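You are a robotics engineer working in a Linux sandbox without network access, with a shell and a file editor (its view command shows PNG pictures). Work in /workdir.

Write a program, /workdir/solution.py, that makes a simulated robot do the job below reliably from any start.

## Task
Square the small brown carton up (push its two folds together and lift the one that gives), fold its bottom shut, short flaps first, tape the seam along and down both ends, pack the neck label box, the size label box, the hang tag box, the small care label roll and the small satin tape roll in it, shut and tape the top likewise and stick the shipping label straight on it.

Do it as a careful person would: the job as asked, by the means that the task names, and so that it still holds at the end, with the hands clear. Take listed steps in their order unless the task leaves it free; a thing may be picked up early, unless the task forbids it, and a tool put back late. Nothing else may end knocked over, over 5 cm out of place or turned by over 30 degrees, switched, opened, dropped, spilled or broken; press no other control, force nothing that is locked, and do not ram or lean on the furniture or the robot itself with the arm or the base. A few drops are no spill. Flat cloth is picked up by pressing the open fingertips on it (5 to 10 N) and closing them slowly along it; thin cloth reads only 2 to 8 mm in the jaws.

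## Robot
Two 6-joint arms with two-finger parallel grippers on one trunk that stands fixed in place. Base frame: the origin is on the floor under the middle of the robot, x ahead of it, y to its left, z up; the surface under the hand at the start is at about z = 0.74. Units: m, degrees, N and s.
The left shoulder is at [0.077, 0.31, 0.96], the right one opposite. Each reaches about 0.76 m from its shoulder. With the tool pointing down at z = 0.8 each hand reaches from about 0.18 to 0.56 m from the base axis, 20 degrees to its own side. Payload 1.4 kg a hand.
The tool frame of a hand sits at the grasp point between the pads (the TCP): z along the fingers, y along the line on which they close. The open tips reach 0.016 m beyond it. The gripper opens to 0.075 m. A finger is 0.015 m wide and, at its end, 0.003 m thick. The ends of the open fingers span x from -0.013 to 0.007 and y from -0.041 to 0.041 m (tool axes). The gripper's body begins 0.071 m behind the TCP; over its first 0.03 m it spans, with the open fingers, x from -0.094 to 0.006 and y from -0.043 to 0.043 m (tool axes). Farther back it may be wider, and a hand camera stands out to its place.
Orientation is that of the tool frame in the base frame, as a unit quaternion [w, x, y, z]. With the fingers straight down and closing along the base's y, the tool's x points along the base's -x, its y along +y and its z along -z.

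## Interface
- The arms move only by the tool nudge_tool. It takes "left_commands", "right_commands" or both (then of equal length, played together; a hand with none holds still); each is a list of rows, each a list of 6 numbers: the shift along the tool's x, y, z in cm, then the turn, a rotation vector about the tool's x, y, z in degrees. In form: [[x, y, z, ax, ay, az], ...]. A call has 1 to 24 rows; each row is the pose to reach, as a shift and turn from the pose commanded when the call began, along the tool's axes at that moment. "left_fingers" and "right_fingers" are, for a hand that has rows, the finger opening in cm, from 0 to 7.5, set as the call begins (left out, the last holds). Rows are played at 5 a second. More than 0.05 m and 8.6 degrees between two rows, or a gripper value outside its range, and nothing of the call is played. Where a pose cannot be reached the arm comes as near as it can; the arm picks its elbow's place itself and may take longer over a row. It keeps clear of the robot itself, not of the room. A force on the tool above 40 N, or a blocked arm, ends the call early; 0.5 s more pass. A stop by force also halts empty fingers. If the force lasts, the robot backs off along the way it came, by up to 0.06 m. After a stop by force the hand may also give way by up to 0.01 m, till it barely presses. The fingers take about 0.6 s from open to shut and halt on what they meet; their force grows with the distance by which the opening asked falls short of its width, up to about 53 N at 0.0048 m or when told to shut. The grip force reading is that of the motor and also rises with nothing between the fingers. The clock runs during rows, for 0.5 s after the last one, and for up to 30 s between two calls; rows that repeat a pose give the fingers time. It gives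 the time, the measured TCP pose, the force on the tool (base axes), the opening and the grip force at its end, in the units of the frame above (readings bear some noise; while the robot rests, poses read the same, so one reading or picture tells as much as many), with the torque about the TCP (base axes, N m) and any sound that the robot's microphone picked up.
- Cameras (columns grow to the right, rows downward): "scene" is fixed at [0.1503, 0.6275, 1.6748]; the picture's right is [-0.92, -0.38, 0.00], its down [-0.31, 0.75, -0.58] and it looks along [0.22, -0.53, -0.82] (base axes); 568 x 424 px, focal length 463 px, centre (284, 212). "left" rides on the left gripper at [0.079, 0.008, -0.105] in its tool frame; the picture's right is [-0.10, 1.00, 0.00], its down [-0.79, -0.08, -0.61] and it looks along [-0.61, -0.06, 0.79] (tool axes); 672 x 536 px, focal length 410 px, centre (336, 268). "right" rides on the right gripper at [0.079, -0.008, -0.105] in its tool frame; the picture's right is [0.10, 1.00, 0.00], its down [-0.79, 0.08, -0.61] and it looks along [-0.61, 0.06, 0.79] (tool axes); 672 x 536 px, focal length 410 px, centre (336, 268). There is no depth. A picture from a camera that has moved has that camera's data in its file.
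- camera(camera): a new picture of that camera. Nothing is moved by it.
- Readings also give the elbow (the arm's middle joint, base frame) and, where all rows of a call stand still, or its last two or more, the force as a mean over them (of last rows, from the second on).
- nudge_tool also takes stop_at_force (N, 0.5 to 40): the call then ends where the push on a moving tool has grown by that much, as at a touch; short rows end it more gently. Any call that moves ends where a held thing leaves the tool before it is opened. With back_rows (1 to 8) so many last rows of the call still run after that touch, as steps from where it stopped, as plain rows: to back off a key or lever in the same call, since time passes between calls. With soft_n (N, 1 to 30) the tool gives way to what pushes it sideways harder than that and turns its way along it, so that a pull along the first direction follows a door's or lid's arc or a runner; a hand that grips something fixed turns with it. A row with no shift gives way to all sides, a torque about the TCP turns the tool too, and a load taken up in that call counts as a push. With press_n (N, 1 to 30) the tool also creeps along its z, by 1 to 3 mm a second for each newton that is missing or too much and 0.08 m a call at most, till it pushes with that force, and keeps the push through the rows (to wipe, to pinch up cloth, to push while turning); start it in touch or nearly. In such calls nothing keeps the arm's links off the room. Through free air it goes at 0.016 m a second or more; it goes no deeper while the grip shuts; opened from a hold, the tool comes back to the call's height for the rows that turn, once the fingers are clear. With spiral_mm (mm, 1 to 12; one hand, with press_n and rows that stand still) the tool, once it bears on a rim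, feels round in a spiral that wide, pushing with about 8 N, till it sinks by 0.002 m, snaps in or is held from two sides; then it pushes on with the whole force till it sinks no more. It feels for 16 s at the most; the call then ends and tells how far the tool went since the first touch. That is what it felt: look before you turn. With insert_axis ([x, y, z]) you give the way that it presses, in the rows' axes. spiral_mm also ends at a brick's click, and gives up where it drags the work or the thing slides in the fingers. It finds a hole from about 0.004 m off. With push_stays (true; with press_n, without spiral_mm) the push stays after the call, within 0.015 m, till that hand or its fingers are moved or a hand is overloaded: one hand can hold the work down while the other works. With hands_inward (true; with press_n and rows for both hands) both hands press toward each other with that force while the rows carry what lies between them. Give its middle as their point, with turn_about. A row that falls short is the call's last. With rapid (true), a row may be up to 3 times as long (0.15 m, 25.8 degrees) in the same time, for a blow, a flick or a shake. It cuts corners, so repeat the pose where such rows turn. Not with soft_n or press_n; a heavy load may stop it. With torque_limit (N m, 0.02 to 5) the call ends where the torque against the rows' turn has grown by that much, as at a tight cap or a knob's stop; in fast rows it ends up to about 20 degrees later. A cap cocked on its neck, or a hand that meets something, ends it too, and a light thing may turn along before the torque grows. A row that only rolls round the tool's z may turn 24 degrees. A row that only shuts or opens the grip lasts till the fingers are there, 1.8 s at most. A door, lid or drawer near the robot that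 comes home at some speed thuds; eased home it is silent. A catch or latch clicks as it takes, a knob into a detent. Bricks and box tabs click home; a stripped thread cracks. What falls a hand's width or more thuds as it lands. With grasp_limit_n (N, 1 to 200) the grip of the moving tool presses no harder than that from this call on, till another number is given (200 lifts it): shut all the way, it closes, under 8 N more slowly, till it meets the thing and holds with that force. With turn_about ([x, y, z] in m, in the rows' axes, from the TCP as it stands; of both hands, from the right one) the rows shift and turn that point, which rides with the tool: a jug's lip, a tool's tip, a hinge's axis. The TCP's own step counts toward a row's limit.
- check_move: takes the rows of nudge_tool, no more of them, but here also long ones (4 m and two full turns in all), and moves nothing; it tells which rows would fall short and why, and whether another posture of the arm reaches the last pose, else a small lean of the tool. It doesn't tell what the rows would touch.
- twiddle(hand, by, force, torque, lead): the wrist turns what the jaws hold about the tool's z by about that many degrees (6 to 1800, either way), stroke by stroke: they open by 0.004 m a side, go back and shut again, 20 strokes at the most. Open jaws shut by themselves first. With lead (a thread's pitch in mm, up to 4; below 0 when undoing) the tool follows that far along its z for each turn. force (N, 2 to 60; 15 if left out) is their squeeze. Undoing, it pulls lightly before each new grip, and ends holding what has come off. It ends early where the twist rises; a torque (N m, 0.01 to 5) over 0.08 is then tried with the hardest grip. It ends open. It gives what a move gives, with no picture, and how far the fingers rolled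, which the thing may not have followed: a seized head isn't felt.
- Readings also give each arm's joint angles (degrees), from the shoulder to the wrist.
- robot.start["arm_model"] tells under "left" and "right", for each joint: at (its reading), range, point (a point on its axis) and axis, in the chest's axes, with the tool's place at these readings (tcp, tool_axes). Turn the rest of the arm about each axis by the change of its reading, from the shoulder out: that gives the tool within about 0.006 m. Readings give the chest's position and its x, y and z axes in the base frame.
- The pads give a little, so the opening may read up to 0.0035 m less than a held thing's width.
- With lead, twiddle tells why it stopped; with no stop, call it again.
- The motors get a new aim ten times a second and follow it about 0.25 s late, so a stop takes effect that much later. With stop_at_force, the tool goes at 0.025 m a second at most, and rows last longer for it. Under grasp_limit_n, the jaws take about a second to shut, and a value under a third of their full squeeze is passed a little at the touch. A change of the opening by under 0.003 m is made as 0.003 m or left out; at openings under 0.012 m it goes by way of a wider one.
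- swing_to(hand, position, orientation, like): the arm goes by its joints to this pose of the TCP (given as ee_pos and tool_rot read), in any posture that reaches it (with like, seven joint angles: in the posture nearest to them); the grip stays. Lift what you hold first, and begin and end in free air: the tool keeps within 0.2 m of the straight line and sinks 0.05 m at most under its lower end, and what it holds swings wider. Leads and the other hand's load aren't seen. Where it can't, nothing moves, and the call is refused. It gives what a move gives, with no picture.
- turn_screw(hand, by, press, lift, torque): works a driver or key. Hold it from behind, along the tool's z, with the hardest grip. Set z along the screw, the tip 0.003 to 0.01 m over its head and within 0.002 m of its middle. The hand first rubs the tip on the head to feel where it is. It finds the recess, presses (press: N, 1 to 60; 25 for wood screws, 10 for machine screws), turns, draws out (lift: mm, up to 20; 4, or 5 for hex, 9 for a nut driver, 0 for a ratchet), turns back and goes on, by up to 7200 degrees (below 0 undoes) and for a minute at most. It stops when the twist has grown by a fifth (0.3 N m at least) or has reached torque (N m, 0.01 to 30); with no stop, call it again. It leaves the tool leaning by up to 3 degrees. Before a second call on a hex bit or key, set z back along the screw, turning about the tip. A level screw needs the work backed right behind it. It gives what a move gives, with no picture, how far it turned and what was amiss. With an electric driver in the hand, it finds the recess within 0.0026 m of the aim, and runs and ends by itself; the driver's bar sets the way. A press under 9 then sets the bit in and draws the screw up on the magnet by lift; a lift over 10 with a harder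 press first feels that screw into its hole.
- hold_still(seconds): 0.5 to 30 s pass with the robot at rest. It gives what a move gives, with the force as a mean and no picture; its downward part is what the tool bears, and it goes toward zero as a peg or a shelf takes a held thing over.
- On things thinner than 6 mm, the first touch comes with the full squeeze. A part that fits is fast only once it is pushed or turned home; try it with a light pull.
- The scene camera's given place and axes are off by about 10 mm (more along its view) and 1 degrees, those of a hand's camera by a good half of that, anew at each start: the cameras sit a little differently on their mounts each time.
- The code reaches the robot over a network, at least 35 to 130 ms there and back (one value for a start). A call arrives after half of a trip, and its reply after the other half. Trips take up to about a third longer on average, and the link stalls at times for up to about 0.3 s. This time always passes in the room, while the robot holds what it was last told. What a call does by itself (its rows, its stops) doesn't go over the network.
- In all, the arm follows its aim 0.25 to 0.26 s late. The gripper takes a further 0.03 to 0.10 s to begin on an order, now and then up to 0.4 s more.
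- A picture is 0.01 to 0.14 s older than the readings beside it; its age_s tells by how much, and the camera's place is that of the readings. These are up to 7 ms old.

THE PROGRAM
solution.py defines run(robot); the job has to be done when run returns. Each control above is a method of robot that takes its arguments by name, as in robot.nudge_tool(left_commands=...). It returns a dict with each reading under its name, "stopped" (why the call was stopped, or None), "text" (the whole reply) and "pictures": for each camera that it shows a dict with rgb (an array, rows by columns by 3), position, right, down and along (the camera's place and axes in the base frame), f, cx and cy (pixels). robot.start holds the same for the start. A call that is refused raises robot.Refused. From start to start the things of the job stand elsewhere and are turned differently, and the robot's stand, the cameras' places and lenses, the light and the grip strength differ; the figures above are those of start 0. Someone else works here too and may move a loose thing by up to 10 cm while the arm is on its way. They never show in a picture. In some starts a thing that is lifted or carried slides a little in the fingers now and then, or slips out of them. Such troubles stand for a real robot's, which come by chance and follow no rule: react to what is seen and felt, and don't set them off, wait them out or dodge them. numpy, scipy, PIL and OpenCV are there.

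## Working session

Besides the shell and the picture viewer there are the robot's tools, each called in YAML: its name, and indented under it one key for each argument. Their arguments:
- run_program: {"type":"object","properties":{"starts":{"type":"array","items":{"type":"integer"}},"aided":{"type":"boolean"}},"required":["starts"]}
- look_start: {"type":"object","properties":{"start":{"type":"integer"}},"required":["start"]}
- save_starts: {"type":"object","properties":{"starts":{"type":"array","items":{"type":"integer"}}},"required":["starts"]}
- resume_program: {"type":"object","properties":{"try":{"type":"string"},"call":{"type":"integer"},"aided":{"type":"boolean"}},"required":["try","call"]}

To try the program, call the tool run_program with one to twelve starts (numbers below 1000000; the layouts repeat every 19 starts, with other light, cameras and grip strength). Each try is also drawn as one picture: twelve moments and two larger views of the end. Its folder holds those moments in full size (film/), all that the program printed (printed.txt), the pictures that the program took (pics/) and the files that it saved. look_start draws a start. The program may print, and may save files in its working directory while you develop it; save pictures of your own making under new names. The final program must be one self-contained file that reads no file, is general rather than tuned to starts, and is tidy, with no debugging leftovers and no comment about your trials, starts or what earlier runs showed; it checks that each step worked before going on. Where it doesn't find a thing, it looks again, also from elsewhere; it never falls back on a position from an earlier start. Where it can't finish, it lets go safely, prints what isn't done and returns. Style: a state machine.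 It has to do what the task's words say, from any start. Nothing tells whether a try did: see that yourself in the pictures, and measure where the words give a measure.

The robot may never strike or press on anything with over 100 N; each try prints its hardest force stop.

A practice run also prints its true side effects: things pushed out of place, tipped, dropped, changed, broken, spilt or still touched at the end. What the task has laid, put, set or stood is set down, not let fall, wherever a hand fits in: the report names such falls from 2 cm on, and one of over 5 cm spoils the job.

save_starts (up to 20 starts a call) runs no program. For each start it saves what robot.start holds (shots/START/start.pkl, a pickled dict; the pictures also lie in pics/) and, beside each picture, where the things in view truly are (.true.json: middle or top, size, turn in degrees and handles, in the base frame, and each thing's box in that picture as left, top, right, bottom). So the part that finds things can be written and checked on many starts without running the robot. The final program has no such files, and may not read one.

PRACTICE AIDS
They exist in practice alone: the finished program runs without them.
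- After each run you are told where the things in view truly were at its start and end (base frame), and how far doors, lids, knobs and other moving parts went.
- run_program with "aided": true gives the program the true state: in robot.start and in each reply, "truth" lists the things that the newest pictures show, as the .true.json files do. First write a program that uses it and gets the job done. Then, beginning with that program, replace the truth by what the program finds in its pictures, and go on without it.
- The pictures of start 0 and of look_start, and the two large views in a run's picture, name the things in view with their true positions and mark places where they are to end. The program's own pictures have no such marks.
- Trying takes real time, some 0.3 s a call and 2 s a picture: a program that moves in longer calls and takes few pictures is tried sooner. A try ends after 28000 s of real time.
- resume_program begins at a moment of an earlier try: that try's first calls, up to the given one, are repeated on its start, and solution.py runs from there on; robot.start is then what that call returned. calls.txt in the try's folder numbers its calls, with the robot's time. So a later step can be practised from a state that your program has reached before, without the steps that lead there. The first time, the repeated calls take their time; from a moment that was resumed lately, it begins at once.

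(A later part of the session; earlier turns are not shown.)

```bash
cd /workdir && cat -n src/k_job.py | sed -n 1,420p
```

```text
     1	# ------------------------------------------------------------------------------------------------ the job
     2	
     3	def require(condition, trouble):
     4	    if not condition:
     5	        raise Setback(trouble)
     6	
     7	
     8	def near(thing, other, distance, angle):
     9	    return math.dist(thing.place[:2], other.place[:2]) < distance and abs(wrap(thing.yaw - other.yaw)) < angle
    10	
    11	
    12	class Job:
    13	    """The state machine. A state is a method that does one step and returns the next state."""
    14	    SETBACKS, VISITS = 5, 30
    15	    STEPS = ('carton squared up', 'bottom shut and taped', 'goods packed', 'top shut and taped', 'label stuck on',
    16	             'tape gun put back')
    17	
    18	    def __init__(self, robot):
    19	        self.rig, self.scene = Rig(robot), Scene()
    20	        self.eyes, self.layout = Eyes(self.rig, self.scene), None
    21	        self.arms = self.left, self.right = self.rig.arms
    22	        self.state, self.done = self.survey, set()
    23	        self.setbacks, self.visits = collections.Counter(), collections.Counter()
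    24	        self.unpacked, self.gun_home, self.taken = [good.name for good in GOODS], None, {}
    25	
    26	    def run(self):
    27	        while self.state:
    28	            self.step()
    29	        missing = [step for step in self.STEPS if step not in self.done]
    30	        print('Not done: ' + '; '.join(missing) if missing else 'The job is done.')
    31	
    32	    def step(self):
    33	        name = self.state.__name__
    34	        key = name, len(self.done), len(self.unpacked)
    35	        self.visits[key] += 1
    36	        try:
    37	            require(self.visits[key] <= self.VISITS, 'no headway')
    38	            self.state = self.state()
    39	        except Setback as setback:
    40	            print(f'{name}: {setback}')
    41	            self.setbacks[key] += 1
    42	            self.let_go()
    43	            self.state = self.after_setback(name) if self.setbacks[key] <= self.SETBACKS else self.after_failure(name)
    44	
    45	    def after_setback(self, name):
    46	        """Most states look first and can simply be tried again; the others go by way of one that does."""
    47	        detours = {self.review_tube: ('square_up', 'stand_up'), self.review_station: ('bring_to_station',),
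    48	                   self.review_flaps: ('fold_short_flaps', 'fold_far_flap', 'fold_near_flap', 'tape', 'check_tape'),
    49	                   self.review_turn: ('turn_over', 'pack'), self.check_label: ('stick_label',)}
    50	        return next((review for review, names in detours.items() if name in names), self.state)
    51	
    52	    def after_failure(self, name):
    53	        if name == 'withdraw':
    54	            return None
    55	        return self.return_gun if self.gun_home and name != 'return_gun' else self.withdraw
    56	
    57	    @property
    58	    def carton(self):
    59	        return self.scene['carton']
    60	
    61	    @property
    62	    def station(self):
    63	        return self.layout.bottom if self.carton.stance == 'inverted' else self.layout.top
    64	
    65	    # Moves that several states use.
    66	
    67	    def play(self, *motions, **options):
    68	        self.rig.play(*motions, **options)
    69	
    70	    def move(self, goals, grip=None, past=(), rest=0):
    71	        self.rig.travel(goals, self.scene.boxes(*past), grip, rest=rest)
    72	
    73	    def lift(self, *arms, height=0.04):
    74	        """Takes the push off and draws the hands up, and back if they cannot go straight up."""
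    75	        def way_out(arm):
    76	            T = arm.goal
    77	            ends = [shifted(raised(T, height * up), -T[:3, 2] * height * (1 - up)) for up in (1, 0.5, 0)]
    78	            return next((end for end in ends if arm.room(end) > 2), ends[-1])
    79	
    80	        self.play(*(arm.to(way_out(arm), push=[ZERO]) for arm in arms))
    81	
    82	    def take(self, arm, thing, T, width, held, load=None, limit=200):
    83	        """Goes down from the hover, grips, lifts and makes sure that the thing has come along."""
    84	        self.play(arm.to(raised(T, 0.025), T))
    85	        self.play(arm.stay(5, grip=0.0), grasp_limit_n=limit)
    86	        require(abs(arm.width - width) < 0.007, 'the fingers did not close on the thing')
    87	        arm.held, arm.load, self.taken[arm] = held, load, (thing, T)
    88	        self.play(arm.to(raised(T, 0.05)))
    89	        require(abs(arm.width - width) < 0.007, 'the thing slipped out')
    90	
    91	    def release(self, arm, opening):
    92	        arm.load = None
    93	        self.play(arm.stay(1))
    94	        self.play(arm.stay(3, grip=min(opening, OPEN)), grasp_limit_n=200)
    95	        arm.held = None
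    96	        self.taken.pop(arm, None)
    97	
    98	    def put(self, arm, T, past=()):
    99	        """Sets what the hand holds down on the table."""
   100	        width = arm.width
   101	        self.move({arm: raised(T, 0.05)}, past=past)
   102	        require(abs(arm.width - width) < 0.007, 'the thing slipped out')
   103	        self.play(arm.to(raised(T, 0.002), step=0.012))
   104	        self.release(arm, width + 0.024)
   105	        self.lift(arm, height=0.055)
   106	
   107	    def let_go(self):
   108	        """Puts back what the hands hold, notes where a thing that has slipped out fell, and draws the hands clear."""
   109	        for arm in self.arms:
   110	            with contextlib.suppress(Setback):
   111	                if arm in self.taken and arm.width > 0.01:
   112	                    self.put(arm, self.taken[arm][1], self.taken[arm][:1])
   113	            if arm in self.taken:
   114	                thing, T = self.taken.pop(arm)
   115	                under = arm.actual @ inverse(T) @ thing.frame
   116	                self.scene.note(thing.placed((*under[:2, 3], azimuth(under[:3, 0]))))
   117	            arm.held = arm.load = None
   118	        with contextlib.suppress(Setback):
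   119	            self.play(*(arm.stay(3, [ZERO], min(OPEN, arm.width + 0.015)) for arm in self.arms), grasp_limit_n=200)
   120	        for arm in self.arms:
   121	            with contextlib.suppress(Setback):
   122	                for _ in range(4):
   123	                    self.lift(arm)
   124	                    if box_gaps(*arm.balls(arm.aim), self.scene.boxes() or FIXTURES).min() > 0.005:
   125	                        break
   126	
   127	    def pick(self, grasp):
   128	        """Takes a good after a last look at it, and gives its place."""
   129	        arm, good = grasp.arm, grasp.good
   130	        other, hover = self.rig.other(arm), raised(grasp.pose(grasp.aligned(good)), HOVER)
   131	        self.move({arm: hover, other: other.rest}, grasp.opening, rest=2)
   132	        glimpsed = self.eyes.glance(good, arm)
   133	        seen = glimpsed or self.eyes.look(good, [arm])
   134	        require(near(seen, good, 0.03, 15), f'the {good.name} is not where it was')
   135	        if not glimpsed:
   136	            self.move({arm: hover}, grasp.opening)
   137	        good = grasp.aligned(seen)
   138	        T = grasp.pose(good)
   139	        self.take(arm, good, T, good.size[1], good.balls(T), limit=15)
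   140	        return good
   141	
   142	    def relocate(self, grasp, place):
   143	        good = self.pick(grasp)
   144	        self.put(grasp.arm, grasp.pose(place), [good])
   145	        if not self.eyes.glance(self.scene.note(place), grasp.arm):
   146	            self.eyes.look(place, [grasp.arm])
   147	
   148	    # The states.
   149	
   150	    def survey(self):
   151	        for arm in self.arms:
   152	            self.rig.synchronise(arm, 0.005)
   153	        self.rig.table = self.eyes.survey()
   154	        self.layout = Layout(self.rig, self.scene)
   155	        return self.clear_space
   156	
   157	    def clear_space(self):
   158	        """Moves the goods out of the room that the carton and the hands need."""
   159	        packing = replace(self.layout.spit, stance='upright')
   160	        stowage = Stowage(self.layout, self.unpacked, packing, self.layout.keep_out(self.carton))
   161	        for good in stowage.misplaced():
   162	            if relocation := stowage.relocation(good):
   163	                self.relocate(*relocation)
   164	                return self.clear_space
   165	            print(f'there is no better place for the {good.name} yet')
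   166	        return self.drag_blank
   167	
   168	    def drag_blank(self):
   169	        """Slides the flat carton to its station under the fingertips of both hands."""
   170	        blank = self.eyes.look(self.carton, self.arms)
   171	        if near(blank, self.layout.blank, 0.018, 6):
   172	            return self.square_up
   173	        route = [blank, *self.layout.route(blank)]
   174	        ways = {arm: self.layout.dragging(arm, route) for arm in self.arms}
   175	        self.move({arm: raised(way[0], 0.04) for arm, way in ways.items()}, 0.0)
   176	        self.play(*(arm.to(way[0]) for arm, way in ways.items()))
   177	        self.play(*(arm.stay(2, -4 * EZ) for arm in self.arms))
   178	        strides = {arm: np.diff(np.array(way)[:, :3, 3], axis=0) for arm, way in ways.items()}
   179	        self.scene.note(route[-1])
   180	        self.play(*(arm.along(way[1:], [2.8 * d / max(np.linalg.norm(d), 0.004) - 4 * EZ for d in strides[arm]])
   181	                    for arm, way in ways.items()))
   182	        self.lift(*self.arms)
   183	        return self.drag_blank
   184	
   185	    def square_up(self):
   186	        """Pushes the two folds together and lifts the right one, well past square since the card springs back."""
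   187	        left, right = self.arms
   188	        across = self.carton.toward(EY)
   189	        tube = self.carton.placed(self.carton.place - 0.008 * across)
   190	        guides = {left: fence_pose, right: arc_pose}
   191	        beside = {left: shifted(fence_pose(tube, 2), 0.018 * across - 0.002 * EZ), right: arc_pose(tube, 2)}
   192	        self.move({arm: raised(T, 0.04) for arm, T in beside.items()}, 0.0)
   193	        self.play(*(arm.to(T, step=0.012, grip=GAUGE * (arm is right)) for arm, T in beside.items()))
   194	        self.play(*(arm.stay(3, -3 * EZ) for arm in self.arms))
   195	        floor = {arm: np.clip(arm.lag[2], -0.004, 0.004) for arm in self.arms}
   196	
   197	        def swing(start, end, share=1.0):
   198	            walls = steps(start, end, 1.5 if max(start, end) < 15 else 3)
   199	            self.play(*(arm.along([raised(guides[arm](tube, wall), floor[arm]) for wall in walls],
   200	                                  [share * squeeze(arm, tube, wall) for wall in walls]) for arm in self.arms))
   201	
   202	        def leave(start, end, share):
   203	            swing(start, end, share)
   204	            self.play(*(arm.to(shifted(arm.goal, 0.04 * EZ + 0.05 * arm.side * across), push=[ZERO])
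   205	                        for arm in self.arms))
   206	
   207	        def slack():
   208	            """How much nearer the hands are to each other than their aims, less what they bend under the push."""
   209	            return (right.lag - left.lag) @ across - 0.0008 * right.push[:3] @ across
   210	
   211	        self.scene.note(tube)
   212	        self.play(left.to(raised(beside[left], floor[left] + 0.002), raised(fence_pose(tube, 2), floor[left]),
   213	                          step=0.005, push=[ZERO, -1.5 * across]),
   214	                  right.to(raised(arc_pose(tube, tube.wall), floor[right]), step=0.005))
   215	        self.play(left.stay(3, -5 * across), right.stay(3, 5 * across - 2 * EZ))
   216	        require(slack() < 0.028, 'the fingers missed a fold')
   217	        self.play(*(arm.stay(6, squeeze(arm, tube, tube.wall)) for arm in self.arms))
   218	        seated, stages = slack(), np.maximum((0, 14, 40), tube.wall)
   219	        for start, end in zip(stages, stages[1:]):
   220	            swing(start, end)
   221	            if not seated - 0.011 < slack() < 0.04:
   222	                leave(end, tube.wall, 0.25)
   223	                raise Setback('the fold did not give')
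   224	        self.scene.note(replace(tube, wall=SPRUNG))
   225	        swing(stages[-1], OVERBEND)
   226	        self.rig.wait(1)
   227	        leave(OVERBEND, SPRUNG + 5, 0.0)
   228	        return self.review_tube
   229	
   230	    def review_tube(self):
   231	        """Sees how far the tube has got: still flat, open, or standing."""
   232	        lying = self.carton if self.carton.stance == 'lying' else replace(self.layout.blank, wall=SPRUNG)
   233	        tube = self.eyes.look(self.carton, self.arms, [self.layout.stood, replace(lying, wall=8.0), lying], wall=12)
   234	        if tube.stance != 'lying':
   235	            return self.bring_to_station
   236	        if tube.wall > 38:
   237	            return self.stand_up
   238	        if tube.wall < AJAR:
   239	            self.scene.note(replace(tube, wall=2.0))
   240	            return self.drag_blank
   241	        return self.square_up
   242	
   243	    def stand_up(self):
   244	        """Pinches the upper bottom flap and swings the tube up to stand on its top flaps."""
   245	        right = self.right
   246	        entry, swing = self.layout.righting(self.carton)
   247	        self.move({self.left: self.left.rest, right: entry[0]}, 0.06)
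   248	        self.play(right.to(*entry[1:], step=0.02))
   249	        self.play(right.along(padded(line(entry[-1], swing[0], 0.012), 6), grip=0.0))
   250	        require(right.width > 0.001, 'the fingers missed the flap')
   251	        self.scene.note(self.layout.stood)
   252	        self.play(right.to(*swing[1:-1], step=0.018))
   253	        self.play(right.to(swing[-1], step=0.01))
   254	        self.play(right.stay(3, grip=0.04))
   255	        self.play(right.to(shifted(swing[-1], EZ * 0.01 - swing[-1][:3, 2] * 0.04)))
   256	        return self.review_tube
   257	
   258	    def bring_to_station(self):
   259	        """Carries the carton by its short flaps to where it is shut, and sets its corners square."""
   260	        carton, station = self.carton, self.station
   261	        if near(carton, station, 0.02, 6) and abs(carton.wall - 90) < 6:
   262	            self.done.add('carton squared up')
   263	            return self.park_gun
   264	        lift, pull = (0.012, 2 * EZ) if carton.stance == 'upright' else (0.006, ZERO)
   265	        self.move({arm: pinch_pose(arm, carton, HOVER) for arm in self.arms}, 0.04)
   266	        self.play(*(arm.to(pinch_pose(arm, carton)) for arm in self.arms))
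   267	        self.play(*(arm.stay(4, grip=0.0) for arm in self.arms))
   268	        require(min(arm.width for arm in self.arms) > 0.001, 'the fingers missed a flap')
   269	        self.play(*(arm.to(pinch_pose(arm, carton, lift), step=0.006, push=pull) for arm in self.arms))
   270	        stops = [replace(station, wall=91.0)]
   271	        if carton.wall < 80:
   272	            stops.insert(0, sheared(self.layout.stood))
   273	        for stop in stops:
   274	            route = passing(self.carton, stop)
   275	            self.scene.note(stop)
   276	            self.play(*(arm.along([pinch_pose(arm, each, lift) for each in route]) for arm in self.arms))
   277	            if stop is not stops[-1]:
   278	                self.rig.wait(7)
   279	        self.play(*(arm.to(pinch_pose(arm, self.carton), step=0.006, push=ZERO) for arm in self.arms))
   280	        self.play(*(arm.stay(3, grip=0.04) for arm in self.arms))
   281	        self.lift(*self.arms, height=HOVER)
   282	        return self.review_station
   283	
   284	    def review_station(self):
   285	        self.eyes.look(self.carton, self.arms, wall=6)
   286	        return self.bring_to_station
   287	
   288	    def swing_gun(self, place):
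   289	        """Turns the gun on the table by its handle."""
   290	        right = self.right
   291	        gun = self.eyes.look(self.scene['tape gun'], [right])
   292	        self.gun_home = self.gun_home or gun
   293	        if near(gun, place, 0.02, 8):
   294	            return True
   295	        self.move({right: raised(gun.frame @ TURNING_GRIP, 0.06)}, 0.05)
   296	        start, end = gun.frame @ TURNING_GRIP, place.frame @ TURNING_GRIP
   297	        self.play(right.to(start))
   298	        self.play(right.stay(4, grip=0.0))
   299	        require(abs(right.width - HANDLE) < 0.005, 'the fingers missed the handle')
   300	        self.scene.note(place)
   301	        self.play(right.to(raised(start, 0.02), raised(end, 0.02), end, step=0.012))
   302	        self.play(right.stay(3, grip=0.05))
   303	        self.lift(right, height=0.06)
   304	        return False
   305	
   306	    def park_gun(self):
   307	        return self.fold_short_flaps if self.swing_gun(self.layout.parked) else self.park_gun
   308	
   309	    def begin_fold(self, arm, fold):
   310	        """Brings the slant of the fingers up to a flap from its outside; gives the flap's angle."""
   311	        angle = min(getattr(self.carton, fold.flap), 40)
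   312	        T = fold.pose(self.carton, angle)
   313	        outside = shifted(T, self.carton.toward(FLAPS[fold.flap] * 0.016))
   314	        self.move({arm: raised(outside, 0.018)}, 0.0)
   315	        self.play(arm.to(outside, T, step=0.009, push=[ZERO]))
   316	        return angle
   317	
   318	    def press(self, arm, fold, *angles):
   319	        for start, end in zip(angles, angles[1:]):
   320	            if end > start:
   321	                self.play(fold.press(arm, self.carton, start, end))
   322	                shortfall = arm.lag @ self.carton.toward(fold.normal(end))
   323	                require(-0.035 < shortfall < 0.008, f'the {fold.flap} flap did not fold')
   324	
   325	    def fold_short_flaps(self):
   326	        """Creases the right flap well past shut, then folds the left one and holds both down with one hand."""
   327	        left, right = self.left, self.right
   328	        self.move({left: left.rest})
   329	        carton, past_shut = self.carton, 112 if self.carton.stance == 'inverted' else 105
   330	        self.press(right, RIGHT_FOLD, self.begin_fold(right, RIGHT_FOLD), 60, past_shut)
   331	        self.rig.wait(3)
   332	        self.play(right.along([RIGHT_FOLD.pose(carton, angle) for angle in steps(past_shut, 40, 12)], [ZERO]))
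   333	        carton = self.eyes.look(replace(carton, right=64.0), [left], wall=3, right=8, far=5, near=3)
   334	        require(carton.right > 50, 'the right flap sprang back')
   335	        self.press(right, LEFT_FOLD, self.begin_fold(right, LEFT_FOLD), 60, 98)
   336	        self.play(right.to(BRIDGE.pose(carton, 100), step=0.01, push=BRIDGE.push(carton, 100)))
   337	        self.scene.note(replace(carton, right=92.0, left=92.0))
   338	        return self.fold_far_flap
   339	
   340	    def fold_far_flap(self):
   341	        """Folds the far flap over the short ones; the right hand leaves them and pins it."""
   342	        left, right, carton = self.left, self.right, self.carton
   343	        start = self.begin_fold(left, FAR_FOLD)
   344	        self.press(left, FAR_FOLD, start, max(start, 25), 50)
   345	        if right.push.any():
   346	            T = raised(right.goal, 0.06)
   347	            self.play(right.to(T, shifted(T, carton.toward((-0.02, -0.04, 0.05))), step=0.02, push=[ZERO]))
   348	        self.press(left, FAR_FOLD, 50, 70, 93)
   349	        self.scene.note(replace(carton, far=90.0, right=90.0, left=90.0))
   350	        self.move({right: raised(pin_pose(carton), 0.025)}, 0.0)
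   351	        self.play(right.to(pin_pose(carton), step=0.008))
   352	        self.play(right.stay(2, -8 * EZ))
   353	        self.lift(left)
   354	        return self.fold_near_flap
   355	
   356	    def fold_near_flap(self):
   357	        """Folds the near flap and keeps both shut with the left hand, across the seam."""
   358	        left, right = self.left, self.right
   359	        carton = self.eyes.look(self.carton, [left], far=8)
   360	        require(carton.far > SHUT, 'the far flap sprang up')
   361	        self.press(left, NEAR_FOLD, self.begin_fold(left, NEAR_FOLD), 46, 90)
   362	        self.play(left.stay(3, -13 * EZ), right.to(raised(right.goal, 0.04), push=[ZERO]))
   363	        carton = self.eyes.look(carton.shut(), [right], near=8, far=8)
   364	        require(min(carton.near, carton.far) > SHUT, 'the long flaps sprang up')
   365	        self.scene.note(carton.shut())
   366	        return self.tape
   367	
   368	    def review_flaps(self):
   369	        """Sees which flaps are still open after a setback."""
   370	        carton = self.carton
   371	        states = [replace(carton, near=near_angle, far=far_angle, right=short, left=short)
   372	                  for near_angle, far_angle, short in ((0, 0, 0), (0, 0, 60), (0, 45, 85), (45, 45, 85), (90, 90, 90))]
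   373	        carton = self.eyes.look(carton, self.arms, states, near=12, far=12)
   374	        if min(carton.near, carton.far) > SHUT:
   375	            self.scene.note(carton.shut())
   376	            return self.tape
   377	        return self.fold_far_flap if carton.far > 25 else self.fold_short_flaps
   378	
   379	    def tape(self):
   380	        """Rolls one strip up the right end, along the seam and down the left end."""
   381	        left, right, carton = self.left, self.right, self.carton
   382	        gun = self.eyes.look(self.scene['tape gun'], [right])
   383	        T = gun.frame @ TAPING_GRIP
   384	        self.move({right: raised(T, 0.06)}, 0.05)
   385	        self.take(right, gun, T, HANDLE, GUN_BALLS, GUN_LOAD)
   386	        self.move({right: taping_pose(carton, *TAPE_START[0, :3])}, past=[gun])
   387	        if not left.push.any():
   388	            self.pin(self.layout.anchor(carton), [gun])
   389	        self.catch_tape()
   390	        for part in (TAPE_RISE[:3], TAPE_RISE[2:]):
   391	            self.play(rolling(right, carton, part, 0.012))
   392	        self.lift(left, height=0.02)
   393	        self.pin(self.layout.anchor(carton), [gun])
   394	        for part in (TAPE_FALL[:4], TAPE_FALL[3:8], TAPE_FALL[7:]):
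   395	            self.play(rolling(right, carton, part, 0.007))
   396	        unbroken = 'snap' not in self.rig.sounds
   397	        self.play(rolling(right, carton, TAPE_CUT, 0.007))
   398	        self.lift(left, height=0.02)
   399	        self.move({left: left.rest}, past=[gun])
   400	        self.put(right, T, [gun])
   401	        require(unbroken, 'the tape broke on the way')
   402	        return self.check_tape
   403	
   404	    def catch_tape(self):
   405	        """Presses the roller on the right end and rolls it a little, harder each time, till the tape is heard."""
   406	        way = TAPE_START
   407	        self.rig.sounds.clear()
   408	        for harder in (1.0, 1.2, 1.4):
   409	            catch = TAPE_CATCH * (1, 1, 1, harder, 1)
   410	            self.play(rolling(self.right, self.carton, [*way, catch[0]], 0.012))
   411	            self.play(rolling(self.right, self.carton, catch, 0.003))
   412	            if 'rip' in self.rig.sounds:
   413	                return
   414	            way = [catch[-1], *TAPE_START[1:]]
   415	        print('the tape was not heard to catch')
   416	
   417	    def pin(self, T, past):
   418	        self.move({self.left: raised(T, 0.02)}, 0.0, past)
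   419	        self.play(self.left.to(T, step=0.008))
   420	        self.play(self.left.stay(2, ANCHOR_PUSH))
```

```bash
cd /workdir && cat -n src/k_job.py | sed -n 420,580p; cat -n src/f_vision.py
```

```text
   420	        self.play(self.left.stay(2, ANCHOR_PUSH))
   421	
   422	    def seam_taped(self, carton, arm):
   423	        """Whether the half of the seam on the arm's side is taped; None if it cannot be seen."""
   424	        ends = sorted((0, arm.side * LENGTH / 2))
   425	        seam = lattice([block((-0.008, ends[0], LID), (0.008, ends[1], LID), carton.frame)], 0.008)
   426	        return self.eyes.taped(seam, carton.toward(EX * 0.048), EZ, 0.08, arm)
   427	
   428	    def end_taped(self, carton, arm):
   429	        end = arm.side * (LENGTH / 2 + CARD)
   430	        tail = lattice([block((-0.008, end, LID - 0.034), (0.008, end, LID - 0.014), carton.frame)], 0.005)
   431	        return self.eyes.taped(tail, carton.toward(EX * 0.048), carton.toward(EY * arm.side), 0.04, arm)
   432	
   433	    def check_tape(self):
   434	        carton = self.eyes.look(self.carton, self.arms)
   435	        for arm, taped in itertools.product(self.arms, (self.seam_taped, self.end_taped)):
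   436	            require(taped(carton, arm) is not False, f'tape is missing toward the {arm.name} end')
   437	        self.done.add('bottom shut and taped' if carton.stance == 'inverted' else 'top shut and taped')
   438	        return self.turn_over if carton.stance == 'inverted' else self.stick_label
   439	
   440	    def slide(self, station):
   441	        """Slides and turns the shut carton between both hands."""
   442	        carton = self.carton
   443	        force = 2.5 if carton.stance == 'inverted' else 4.0
   444	        route = passing(carton, station, turn=4.5)
   445	
   446	        def squeeze(arm, each):
   447	            return each.toward(unit(EX - EY)) * force * arm.side
   448	
   449	        self.move({arm: cage_pose(arm, carton, 0.015, 0.04) for arm in self.arms}, 0.05)
   450	        self.play(*(arm.to(cage_pose(arm, carton, 0.015), cage_pose(arm, carton), step=0.012) for arm in self.arms))
   451	        self.play(*(arm.stay(2, squeeze(arm, carton)) for arm in self.arms))
   452	        self.scene.note(station)
   453	        self.play(*(arm.along([cage_pose(arm, each) for each in route], [squeeze(arm, each) for each in route])
   454	                    for arm in self.arms))
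   455	        self.play(*(arm.to(cage_pose(arm, station, 0.015), cage_pose(arm, station, 0.015, 0.04), push=[ZERO])
   456	                    for arm in self.arms))
   457	        return self.eyes.look(station, self.arms)
   458	
   459	    def turn_over(self):
   460	        """Lifts the carton between both hands, rolls it half a turn and sets it on its taped bottom."""
   461	        carton = self.carton
   462	        if not near(carton, self.layout.spit, 0.02, 8):
   463	            self.slide(carton.placed(self.layout.spit.place))
   464	            return self.turn_over
   465	
   466	        def through(stages, **options):
   467	            ways = {arm: [spit_pose(arm, carton, *stage) for stage in stages] for arm in self.arms}
   468	            self.play(*(arm.along(way, **options) for arm, way in ways.items()))
   469	
   470	        self.move({arm: spit_pose(arm, carton, SPIT_GRIP, 0, 0.02) for arm in self.arms}, 0.0)
   471	        through([(SPIT_GRIP, 0, out) for out in steps(0.02, 0, 0.007)])
   472	        self.play(*(arm.stay(3, carton.toward(-13 * EY * arm.side)) for arm in self.arms))
   473	        through([(height, 0) for height in steps(SPIT_GRIP, SPIT_CLEAR, 0.012)])
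   474	        self.scene.note(carton.turned_over())
   475	        through([(SPIT_CLEAR, roll) for roll in steps(0, SPIT_ROLL, 6.9)])
   476	        through([(height, SPIT_ROLL) for height in steps(SPIT_CLEAR, SPIT_DOWN, 0.01)])
   477	        through([(SPIT_DOWN + 0.005, SPIT_ROLL - 5, out) for out in steps(0, 0.025, 0.01)], push=[ZERO])
   478	        return self.review_turn
   479	
   480	    def review_turn(self):
   481	        """Sees where the carton stands, and by the tape on its top whether it is still bottom up."""
   482	        carton = self.eyes.look(self.carton, self.arms)
   483	        if len(self.unpacked) == len(GOODS):
   484	            upright = carton.stance == 'upright'
   485	            inverted = carton.turned_over() if upright else carton
   486	            if all(self.seam_taped(inverted, arm) is upright for arm in self.arms):
   487	                self.scene.note(carton.turned_over())
   488	        return self.pack if self.carton.stance == 'upright' else self.turn_over
   489	
   490	    def pack(self):
   491	        """Packs the next good; one that stands awkwardly is first put down somewhere handier."""
   492	        if not self.unpacked:
   493	            self.done.add('goods packed')
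   494	            return self.bring_to_station
   495	        left, carton, good = self.left, self.carton, self.scene[self.unpacked[0]]
   496	        stowage = Stowage(self.layout, self.unpacked, carton)
   497	        grade, grasp = stowage.fetching(good, self.scene.boxes(good))
   498	        if grade != stowage.DIRECT:
   499	            relocation = stowage.relocation(good)
   500	            require(relocation, f'the {good.name} is out of reach')
   501	            self.relocate(*relocation)
   502	            return self.pack
   503	        good = self.pick(grasp)
   504	        berthed = BERTHS[good.name].holding(good, carton)
   505	        T, opening = grasp.pose(berthed), good.size[1] + 0.012
   506	        way = threaded(left, shifted(T, carton.toward((0, 0.006, 0.006))), opening, left.held, carton)
   507	        self.move({left: way[-1]}, past=[good])
   508	        require(abs(left.width - good.size[1]) < 0.007, 'the thing slipped out')
   509	        self.play(left.along(way[::-1] + [raised(T, 0.003), T]))
   510	        require(np.linalg.norm(left.lag) < 0.02, f'the {good.name} did not go in')
   511	        require(abs(left.width - good.size[1]) < 0.007, 'the thing slipped out')
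   512	        self.release(left, opening)
   513	        del self.scene[self.unpacked.pop(0)]
   514	        self.play(left.along(way))
   515	        return self.review_turn
   516	
   517	    def stick_label(self):
   518	        """Peels the label off its feeder, lays its free end on the far flap, lets go and presses it down."""
   519	        left, right, carton = self.left, self.right, self.carton
   520	        station, hold = self.layout.labelling(carton)
   521	        if station is not carton:
   522	            self.slide(station)
   523	            return self.stick_label
   524	        self.move({left: left.rest})
   525	        label = self.eyes.look(self.scene['shipping label'], [right])
   526	        (before, pinch, *way_off), (above, laid, *way_out) = hold.peeling(label), hold.laying(carton)
   527	        self.move({right: before}, 0.03)
   528	        self.play(right.to(pinch, step=0.01))
   529	        self.play(right.stay(4, grip=0.0))
   530	        self.play(right.to(*way_off, step=0.01))
   531	        right.held = hold.balls()
   532	        self.move({right: above, left: raised(dab_pose(carton, 0.06), 0.06)}, 0.0, [label])
   533	        self.play(right.to(laid, step=0.01))
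   534	        self.dab(0.035)
   535	        self.release(right, 0.015)
   536	        self.play(right.to(*way_out, step=0.01))
   537	        self.scene.note(stuck_label(carton))
   538	        self.move({right: right.rest})
   539	        for along, across in ((0, 0), (-0.036, 0.018), (-0.036, -0.018), (0.036, -0.018), (0.036, 0.018)):
   540	            self.dab(along, across)
   541	        self.lift(left)
   542	        return self.check_label
   543	
   544	    def dab(self, along, across=0.0):
   545	        T = dab_pose(self.carton, along, across)
   546	        self.play(self.left.to(raised(self.left.goal, 0.012), raised(T, 0.012), T, push=[ZERO]))
   547	        self.play(self.left.stay(2, -5 * EZ))
   548	
   549	    def check_label(self):
   550	        """The label is on the carton, or else still on its feeder."""
   551	        meant = self.scene.note(stuck_label(self.eyes.look(self.carton, [self.left])))
   552	        label = self.eyes.sight(meant, [self.left])
   553	        if not label:
   554	            label = self.eyes.sight(Label(*self.scene['label feeder'].place), [self.right])
   555	            require(label, 'the label is neither on the carton nor on its feeder')
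   556	            return self.stick_label
   557	        if near(label, meant, 0.03, 10):
   558	            self.done.add('label stuck on')
   559	        else:
   560	            print('the label has stuck askew')
   561	        return self.return_gun
   562	
   563	    def return_gun(self):
   564	        if not self.swing_gun(self.gun_home):
   565	            return self.return_gun
   566	        self.done.add('tape gun put back')
   567	        return self.withdraw
   568	
   569	    def withdraw(self):
   570	        self.move({arm: arm.rest for arm in self.arms})
   571	
   572	
   573	def run(robot):
   574	    Job(robot).run()
     1	
     2	
     3	# ------------------------------------------------------------------------------------------------ pictures
     4	
     5	COLUMNS, ROWS, BODY_ROW = 672, 536, 390
     6	FINGER = np.array([(x, y, z) for z, back, thick in ((17, -3, 3), (-20, -37, 12), (-50, -90, 28), (-66, -96, 28))
     7	                   for x in (back, 6) for y in (0, thick)]) / 1000
     8	
     9	
    10	def classify(rgb):
    11	    """Colour flags for each pixel, from its tint and brightness against those of the blue table."""
    12	    red, green, blue = np.log(cv2.GaussianBlur(rgb, (0, 0), 1.0).astype(np.float32) + 8).transpose(2, 0, 1)
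    13	    warm, leafy, light = red - blue + 0.3, green - (red + blue) / 2, (red + green + blue) / 3 - 4.9
    14	    table = (np.abs(warm + 0.09) < 0.21) & (np.abs(leafy) < 0.1) & (light > -0.5)
    15	    if table.mean() > 0.04:
    16	        warm, leafy, light = (a - np.clip(np.median(a[table]), -most, most)
    17	                              for a, most in ((warm, 0.05), (leafy, 0.03), (light, 0.3)))
    18	    grey, yellow = np.abs(leafy) < 0.08, (warm > 0.7) & (leafy > 0.3 * warm - 0.13)
    19	    masks = {Colour.FLOOR: (leafy > 0.11) & (warm > leafy - 0.3) & (warm < 0.45),
    20	             Colour.TABLE: grey & (warm > -0.28) & (warm < 0.19) & (light > -0.62),
    21	             Colour.CARD: (warm > 0.44) & (warm < 0.92) & (leafy > -0.08) & (leafy < 0.16),
    22	             Colour.TAPE: (warm >= 0.92) & (leafy > -0.2) & ~yellow,
    23	             Colour.RED: (warm > 0.8) & (leafy <= -0.2),
    24	             Colour.PINK: (warm > 0.15) & (warm <= 0.8) & (leafy < -0.14),
    25	             Colour.GREEN: (leafy > 0.3) & (warm < leafy - 0.3),
    26	             Colour.YELLOW: yellow & (leafy > 0.16),
    27	             Colour.BLUE: (warm < -0.36) & (leafy < -0.04),
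    28	             Colour.WHITE: grey & (warm >= 0.19) & (warm <= 0.44) & (light > -0.2),
    29	             Colour.DARK: grey & (warm > -0.2) & (warm <= 0.44) & (light <= -0.62)}
    30	    masks[Colour.GREEN] = joined(masks[Colour.GREEN], masks[Colour.FLOOR])
    31	    masks[Colour.FLOOR] &= ~masks[Colour.GREEN]
    32	    return sum(mask * np.uint16(colour) for colour, mask in masks.items())
    33	
    34	
    35	def joined(sure, doubtful):
    36	    """A mask with the doubtful pixels, such as those of a sheen, that form one patch with a good deal of it."""
    37	    labels = cv2.connectedComponents((sure | doubtful).astype(np.uint8))[1]
    38	    counts = np.bincount(labels.ravel())
    39	    return sure | (np.bincount(labels.ravel(), sure.ravel()) > 0.25 * counts)[labels]
    40	
    41	
    42	def disc(radius):
    43	    return cv2.getStructuringElement(cv2.MORPH_ELLIPSE, (2 * radius + 1,) * 2)
    44	
    45	
    46	def camera_pose(picture):
    47	    return pose(axes(vec(*picture['along']), vec(*picture['right'])), picture['position'])
    48	
    49	
    50	def project(camera, focal, points):
    51	    """Pixels of points; the camera may be a stack of poses."""
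    52	    local = (points - camera[..., None, :3, 3]) @ camera[..., :3, :3]
    53	    return local[..., :2] / np.maximum(local[..., 2:], 0.02) * focal + (COLUMNS / 2, ROWS / 2)
    54	
    55	
    56	def silhouette(outlines, scale=1.0):
    57	    """The mask that the hulls of some sets of pixels cover."""
    58	    mask = np.zeros((round(ROWS * scale), round(COLUMNS * scale)), np.uint8)
    59	    for pixels in outlines:
    60	        points = np.clip((pixels + 0.5) * scale - 0.5, -4000, 4000) * 16
    61	        cv2.fillConvexPoly(mask, cv2.convexHull(points.astype(np.int32)), 1, shift=4)
    62	    return mask
    63	
    64	
    65	def lookup(image, pixels):
    66	    """The image at the given pixels, and zero outside it."""
    67	    columns, rows = np.rint(pixels[..., 0]).astype(int), np.rint(pixels[..., 1]).astype(int)
    68	    inside = (columns >= 0) & (columns < COLUMNS) & (rows >= 0) & (rows < ROWS)
    69	    return image[rows * inside, columns * inside] * inside
    70	
    71	
    72	def hand_mask(arm, width):
    73	    """The pixels that the hand's own fingers and body may cover."""
    74	    fingers = [project(arm.lens @ arm.mount, arm.focal, (FINGER + EY * width / 2) * (1, side, 1)) for side in (1, -1)]
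    75	    mask = cv2.dilate(silhouette(fingers), disc(10 if arm.calibrated else 22))
    76	    mask[BODY_ROW:] = 1
    77	    return mask
    78	
    79	
    80	class View:
    81	    """A picture from a hand camera, with the postures of both arms when it was taken."""
    82	
    83	    def __init__(self, picture, arm, other):
    84	        self.arm, self.q, self.width = arm, arm.q, arm.width
    85	        self.other = other.balls(other.q)
    86	        self.rgb, self.focal = np.ascontiguousarray(picture['rgb']), picture['f']
    87	        self.lens = inverse(arm.nominal(arm.q)) @ camera_pose(picture)
    88	        self.flags = classify(self.rgb)
    89	        self.place()
    90	
    91	    def place(self):
    92	        """Sets the camera's pose by the arm's calibration, and which pixels are clear of both arms."""
    93	        self.camera = self.arm.tool(self.q) @ self.lens @ self.arm.mount
    94	        centres, radii = self.other[0][0], self.other[1]
    95	        ahead = unit(centres - self.camera[:3, 3]) @ self.camera[:3, 2] > 0.45
    96	        balls = centres[ahead, None] + (radii[ahead, None, None] + 0.01) * SPHERE
    97	        self.clear = (hand_mask(self.arm, self.width) | silhouette(self.pixels(balls))) == 0
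    98	
    99	    def pixels(self, points):
   100	        return project(self.camera, self.focal, points)
   101	
   102	    def ground(self, pixels, height):
   103	        """Where the rays through pixels meet a level plane."""
   104	        pixels = np.asarray(pixels, float)
   105	        rays = np.concatenate([(pixels - (COLUMNS / 2, ROWS / 2)) / self.focal, np.ones_like(pixels[..., :1])], -1)
   106	        rays = rays @ self.camera[:3, :3].T
   107	        return self.camera[:3, 3] + rays * (height - self.camera[2, 3]) / np.minimum(rays[..., 2:], -0.05)
   108	
   109	    def has(self, colour):
   110	        return ((self.flags & int(colour)) > 0) & self.clear
   111	
   112	    def cover(self, solids, margin=0):
   113	        mask = silhouette([self.pixels(solid) for solid in solids])
   114	        return (cv2.dilate(mask, disc(margin)) if margin else mask) > 0
   115	
   116	    def shows(self, points):
   117	        return lookup(self.clear, self.pixels(points)).mean()
   118	
   119	    def colours(self, points):
   120	        """The colours of those of the points that it shows."""
   121	        pixels = self.pixels(points)
   122	        columns, rows = np.rint(pixels[lookup(self.clear, pixels)]).astype(int).T
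   123	        return cv2.blur(self.rgb, (3, 3))[rows, columns] + 8.0
   124	
   125	    def blobs(self, mask, height):
   126	        """The middle of each patch of a mask, as if it lay at that height, and its size in pixels."""
   127	        mask = cv2.morphologyEx(mask.astype(np.uint8), cv2.MORPH_OPEN, disc(1))
   128	        _, _, stats, middles = cv2.connectedComponentsWithStats(mask)
   129	        for size, middle in zip(stats[1:, 4], middles[1:]):
   130	            point = self.ground(middle, height)
   131	            if size > 40 and -0.15 < point[0] < 1.0 and abs(point[1]) < 0.8:
   132	                yield point, size
   133	
   134	
   135	def viewpoints(arm, points, distances, elevations, boxes, other):
   136	    """Many postures from which the arm's camera looks at the points, and the share of them that each shows."""
   137	    others, other_radii = other.true
   138	    random, count = np.random.default_rng(2), 15000
   139	    target = (points.min(0) + points.max(0)) / 2
   140	    bearing, elevation = random.uniform(0, 360, count), random.uniform(*elevations, count)
   141	    sight = np.column_stack([cos(bearing) * cos(elevation), sin(bearing) * cos(elevation), -sin(elevation)])
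   142	    side = unit(np.cross(sight, random.normal(size=(count, 3))))
   143	    aimed = np.stack([side, np.cross(sight, side), sight], 2)
   144	    cameras = np.tile(np.eye(4), (count, 1, 1))
   145	    cameras[:, :3, :3] = aimed @ turned(np.outer(random.uniform(-23, -8, count), EX))
   146	    cameras[:, :3, 3] = target - sight * random.uniform(*distances, count)[:, None]
   147	    Q, room = arm.postures(cameras @ inverse(arm.lens @ arm.mount))
   148	    usual = (room > 5) & (np.abs(Q[:, 0] - 15) < 60) & (Q[:, 1] > -30)
   149	    Q, cameras = Q[usual][:500], cameras[usual][:500]
   150	    gaps = Body(arm, Q, OPEN).gaps(FIXTURES + boxes, other)
   151	    free = (gaps.min(1) > 0.03) & (gaps[:, -1] > 0.04)
   152	    Q, cameras = Q[free], cameras[free]
   153	    shown = lookup(hand_mask(arm, OPEN) == 0, project(cameras, arm.focal, points))
   154	    rays = points - cameras[:, None, :3, 3]
   155	    for centre, radius in zip(others[0, ::3], other_radii[::3]):
   156	        offsets = centre - cameras[:, None, :3, 3]
   157	        t = np.clip((offsets * rays).sum(-1) / (rays ** 2).sum(-1), 0, 1)
   158	        shown &= np.linalg.norm(offsets - t[..., None] * rays, axis=-1) > radius + 0.012
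   159	    return Q, cameras, shown.mean(1)
```

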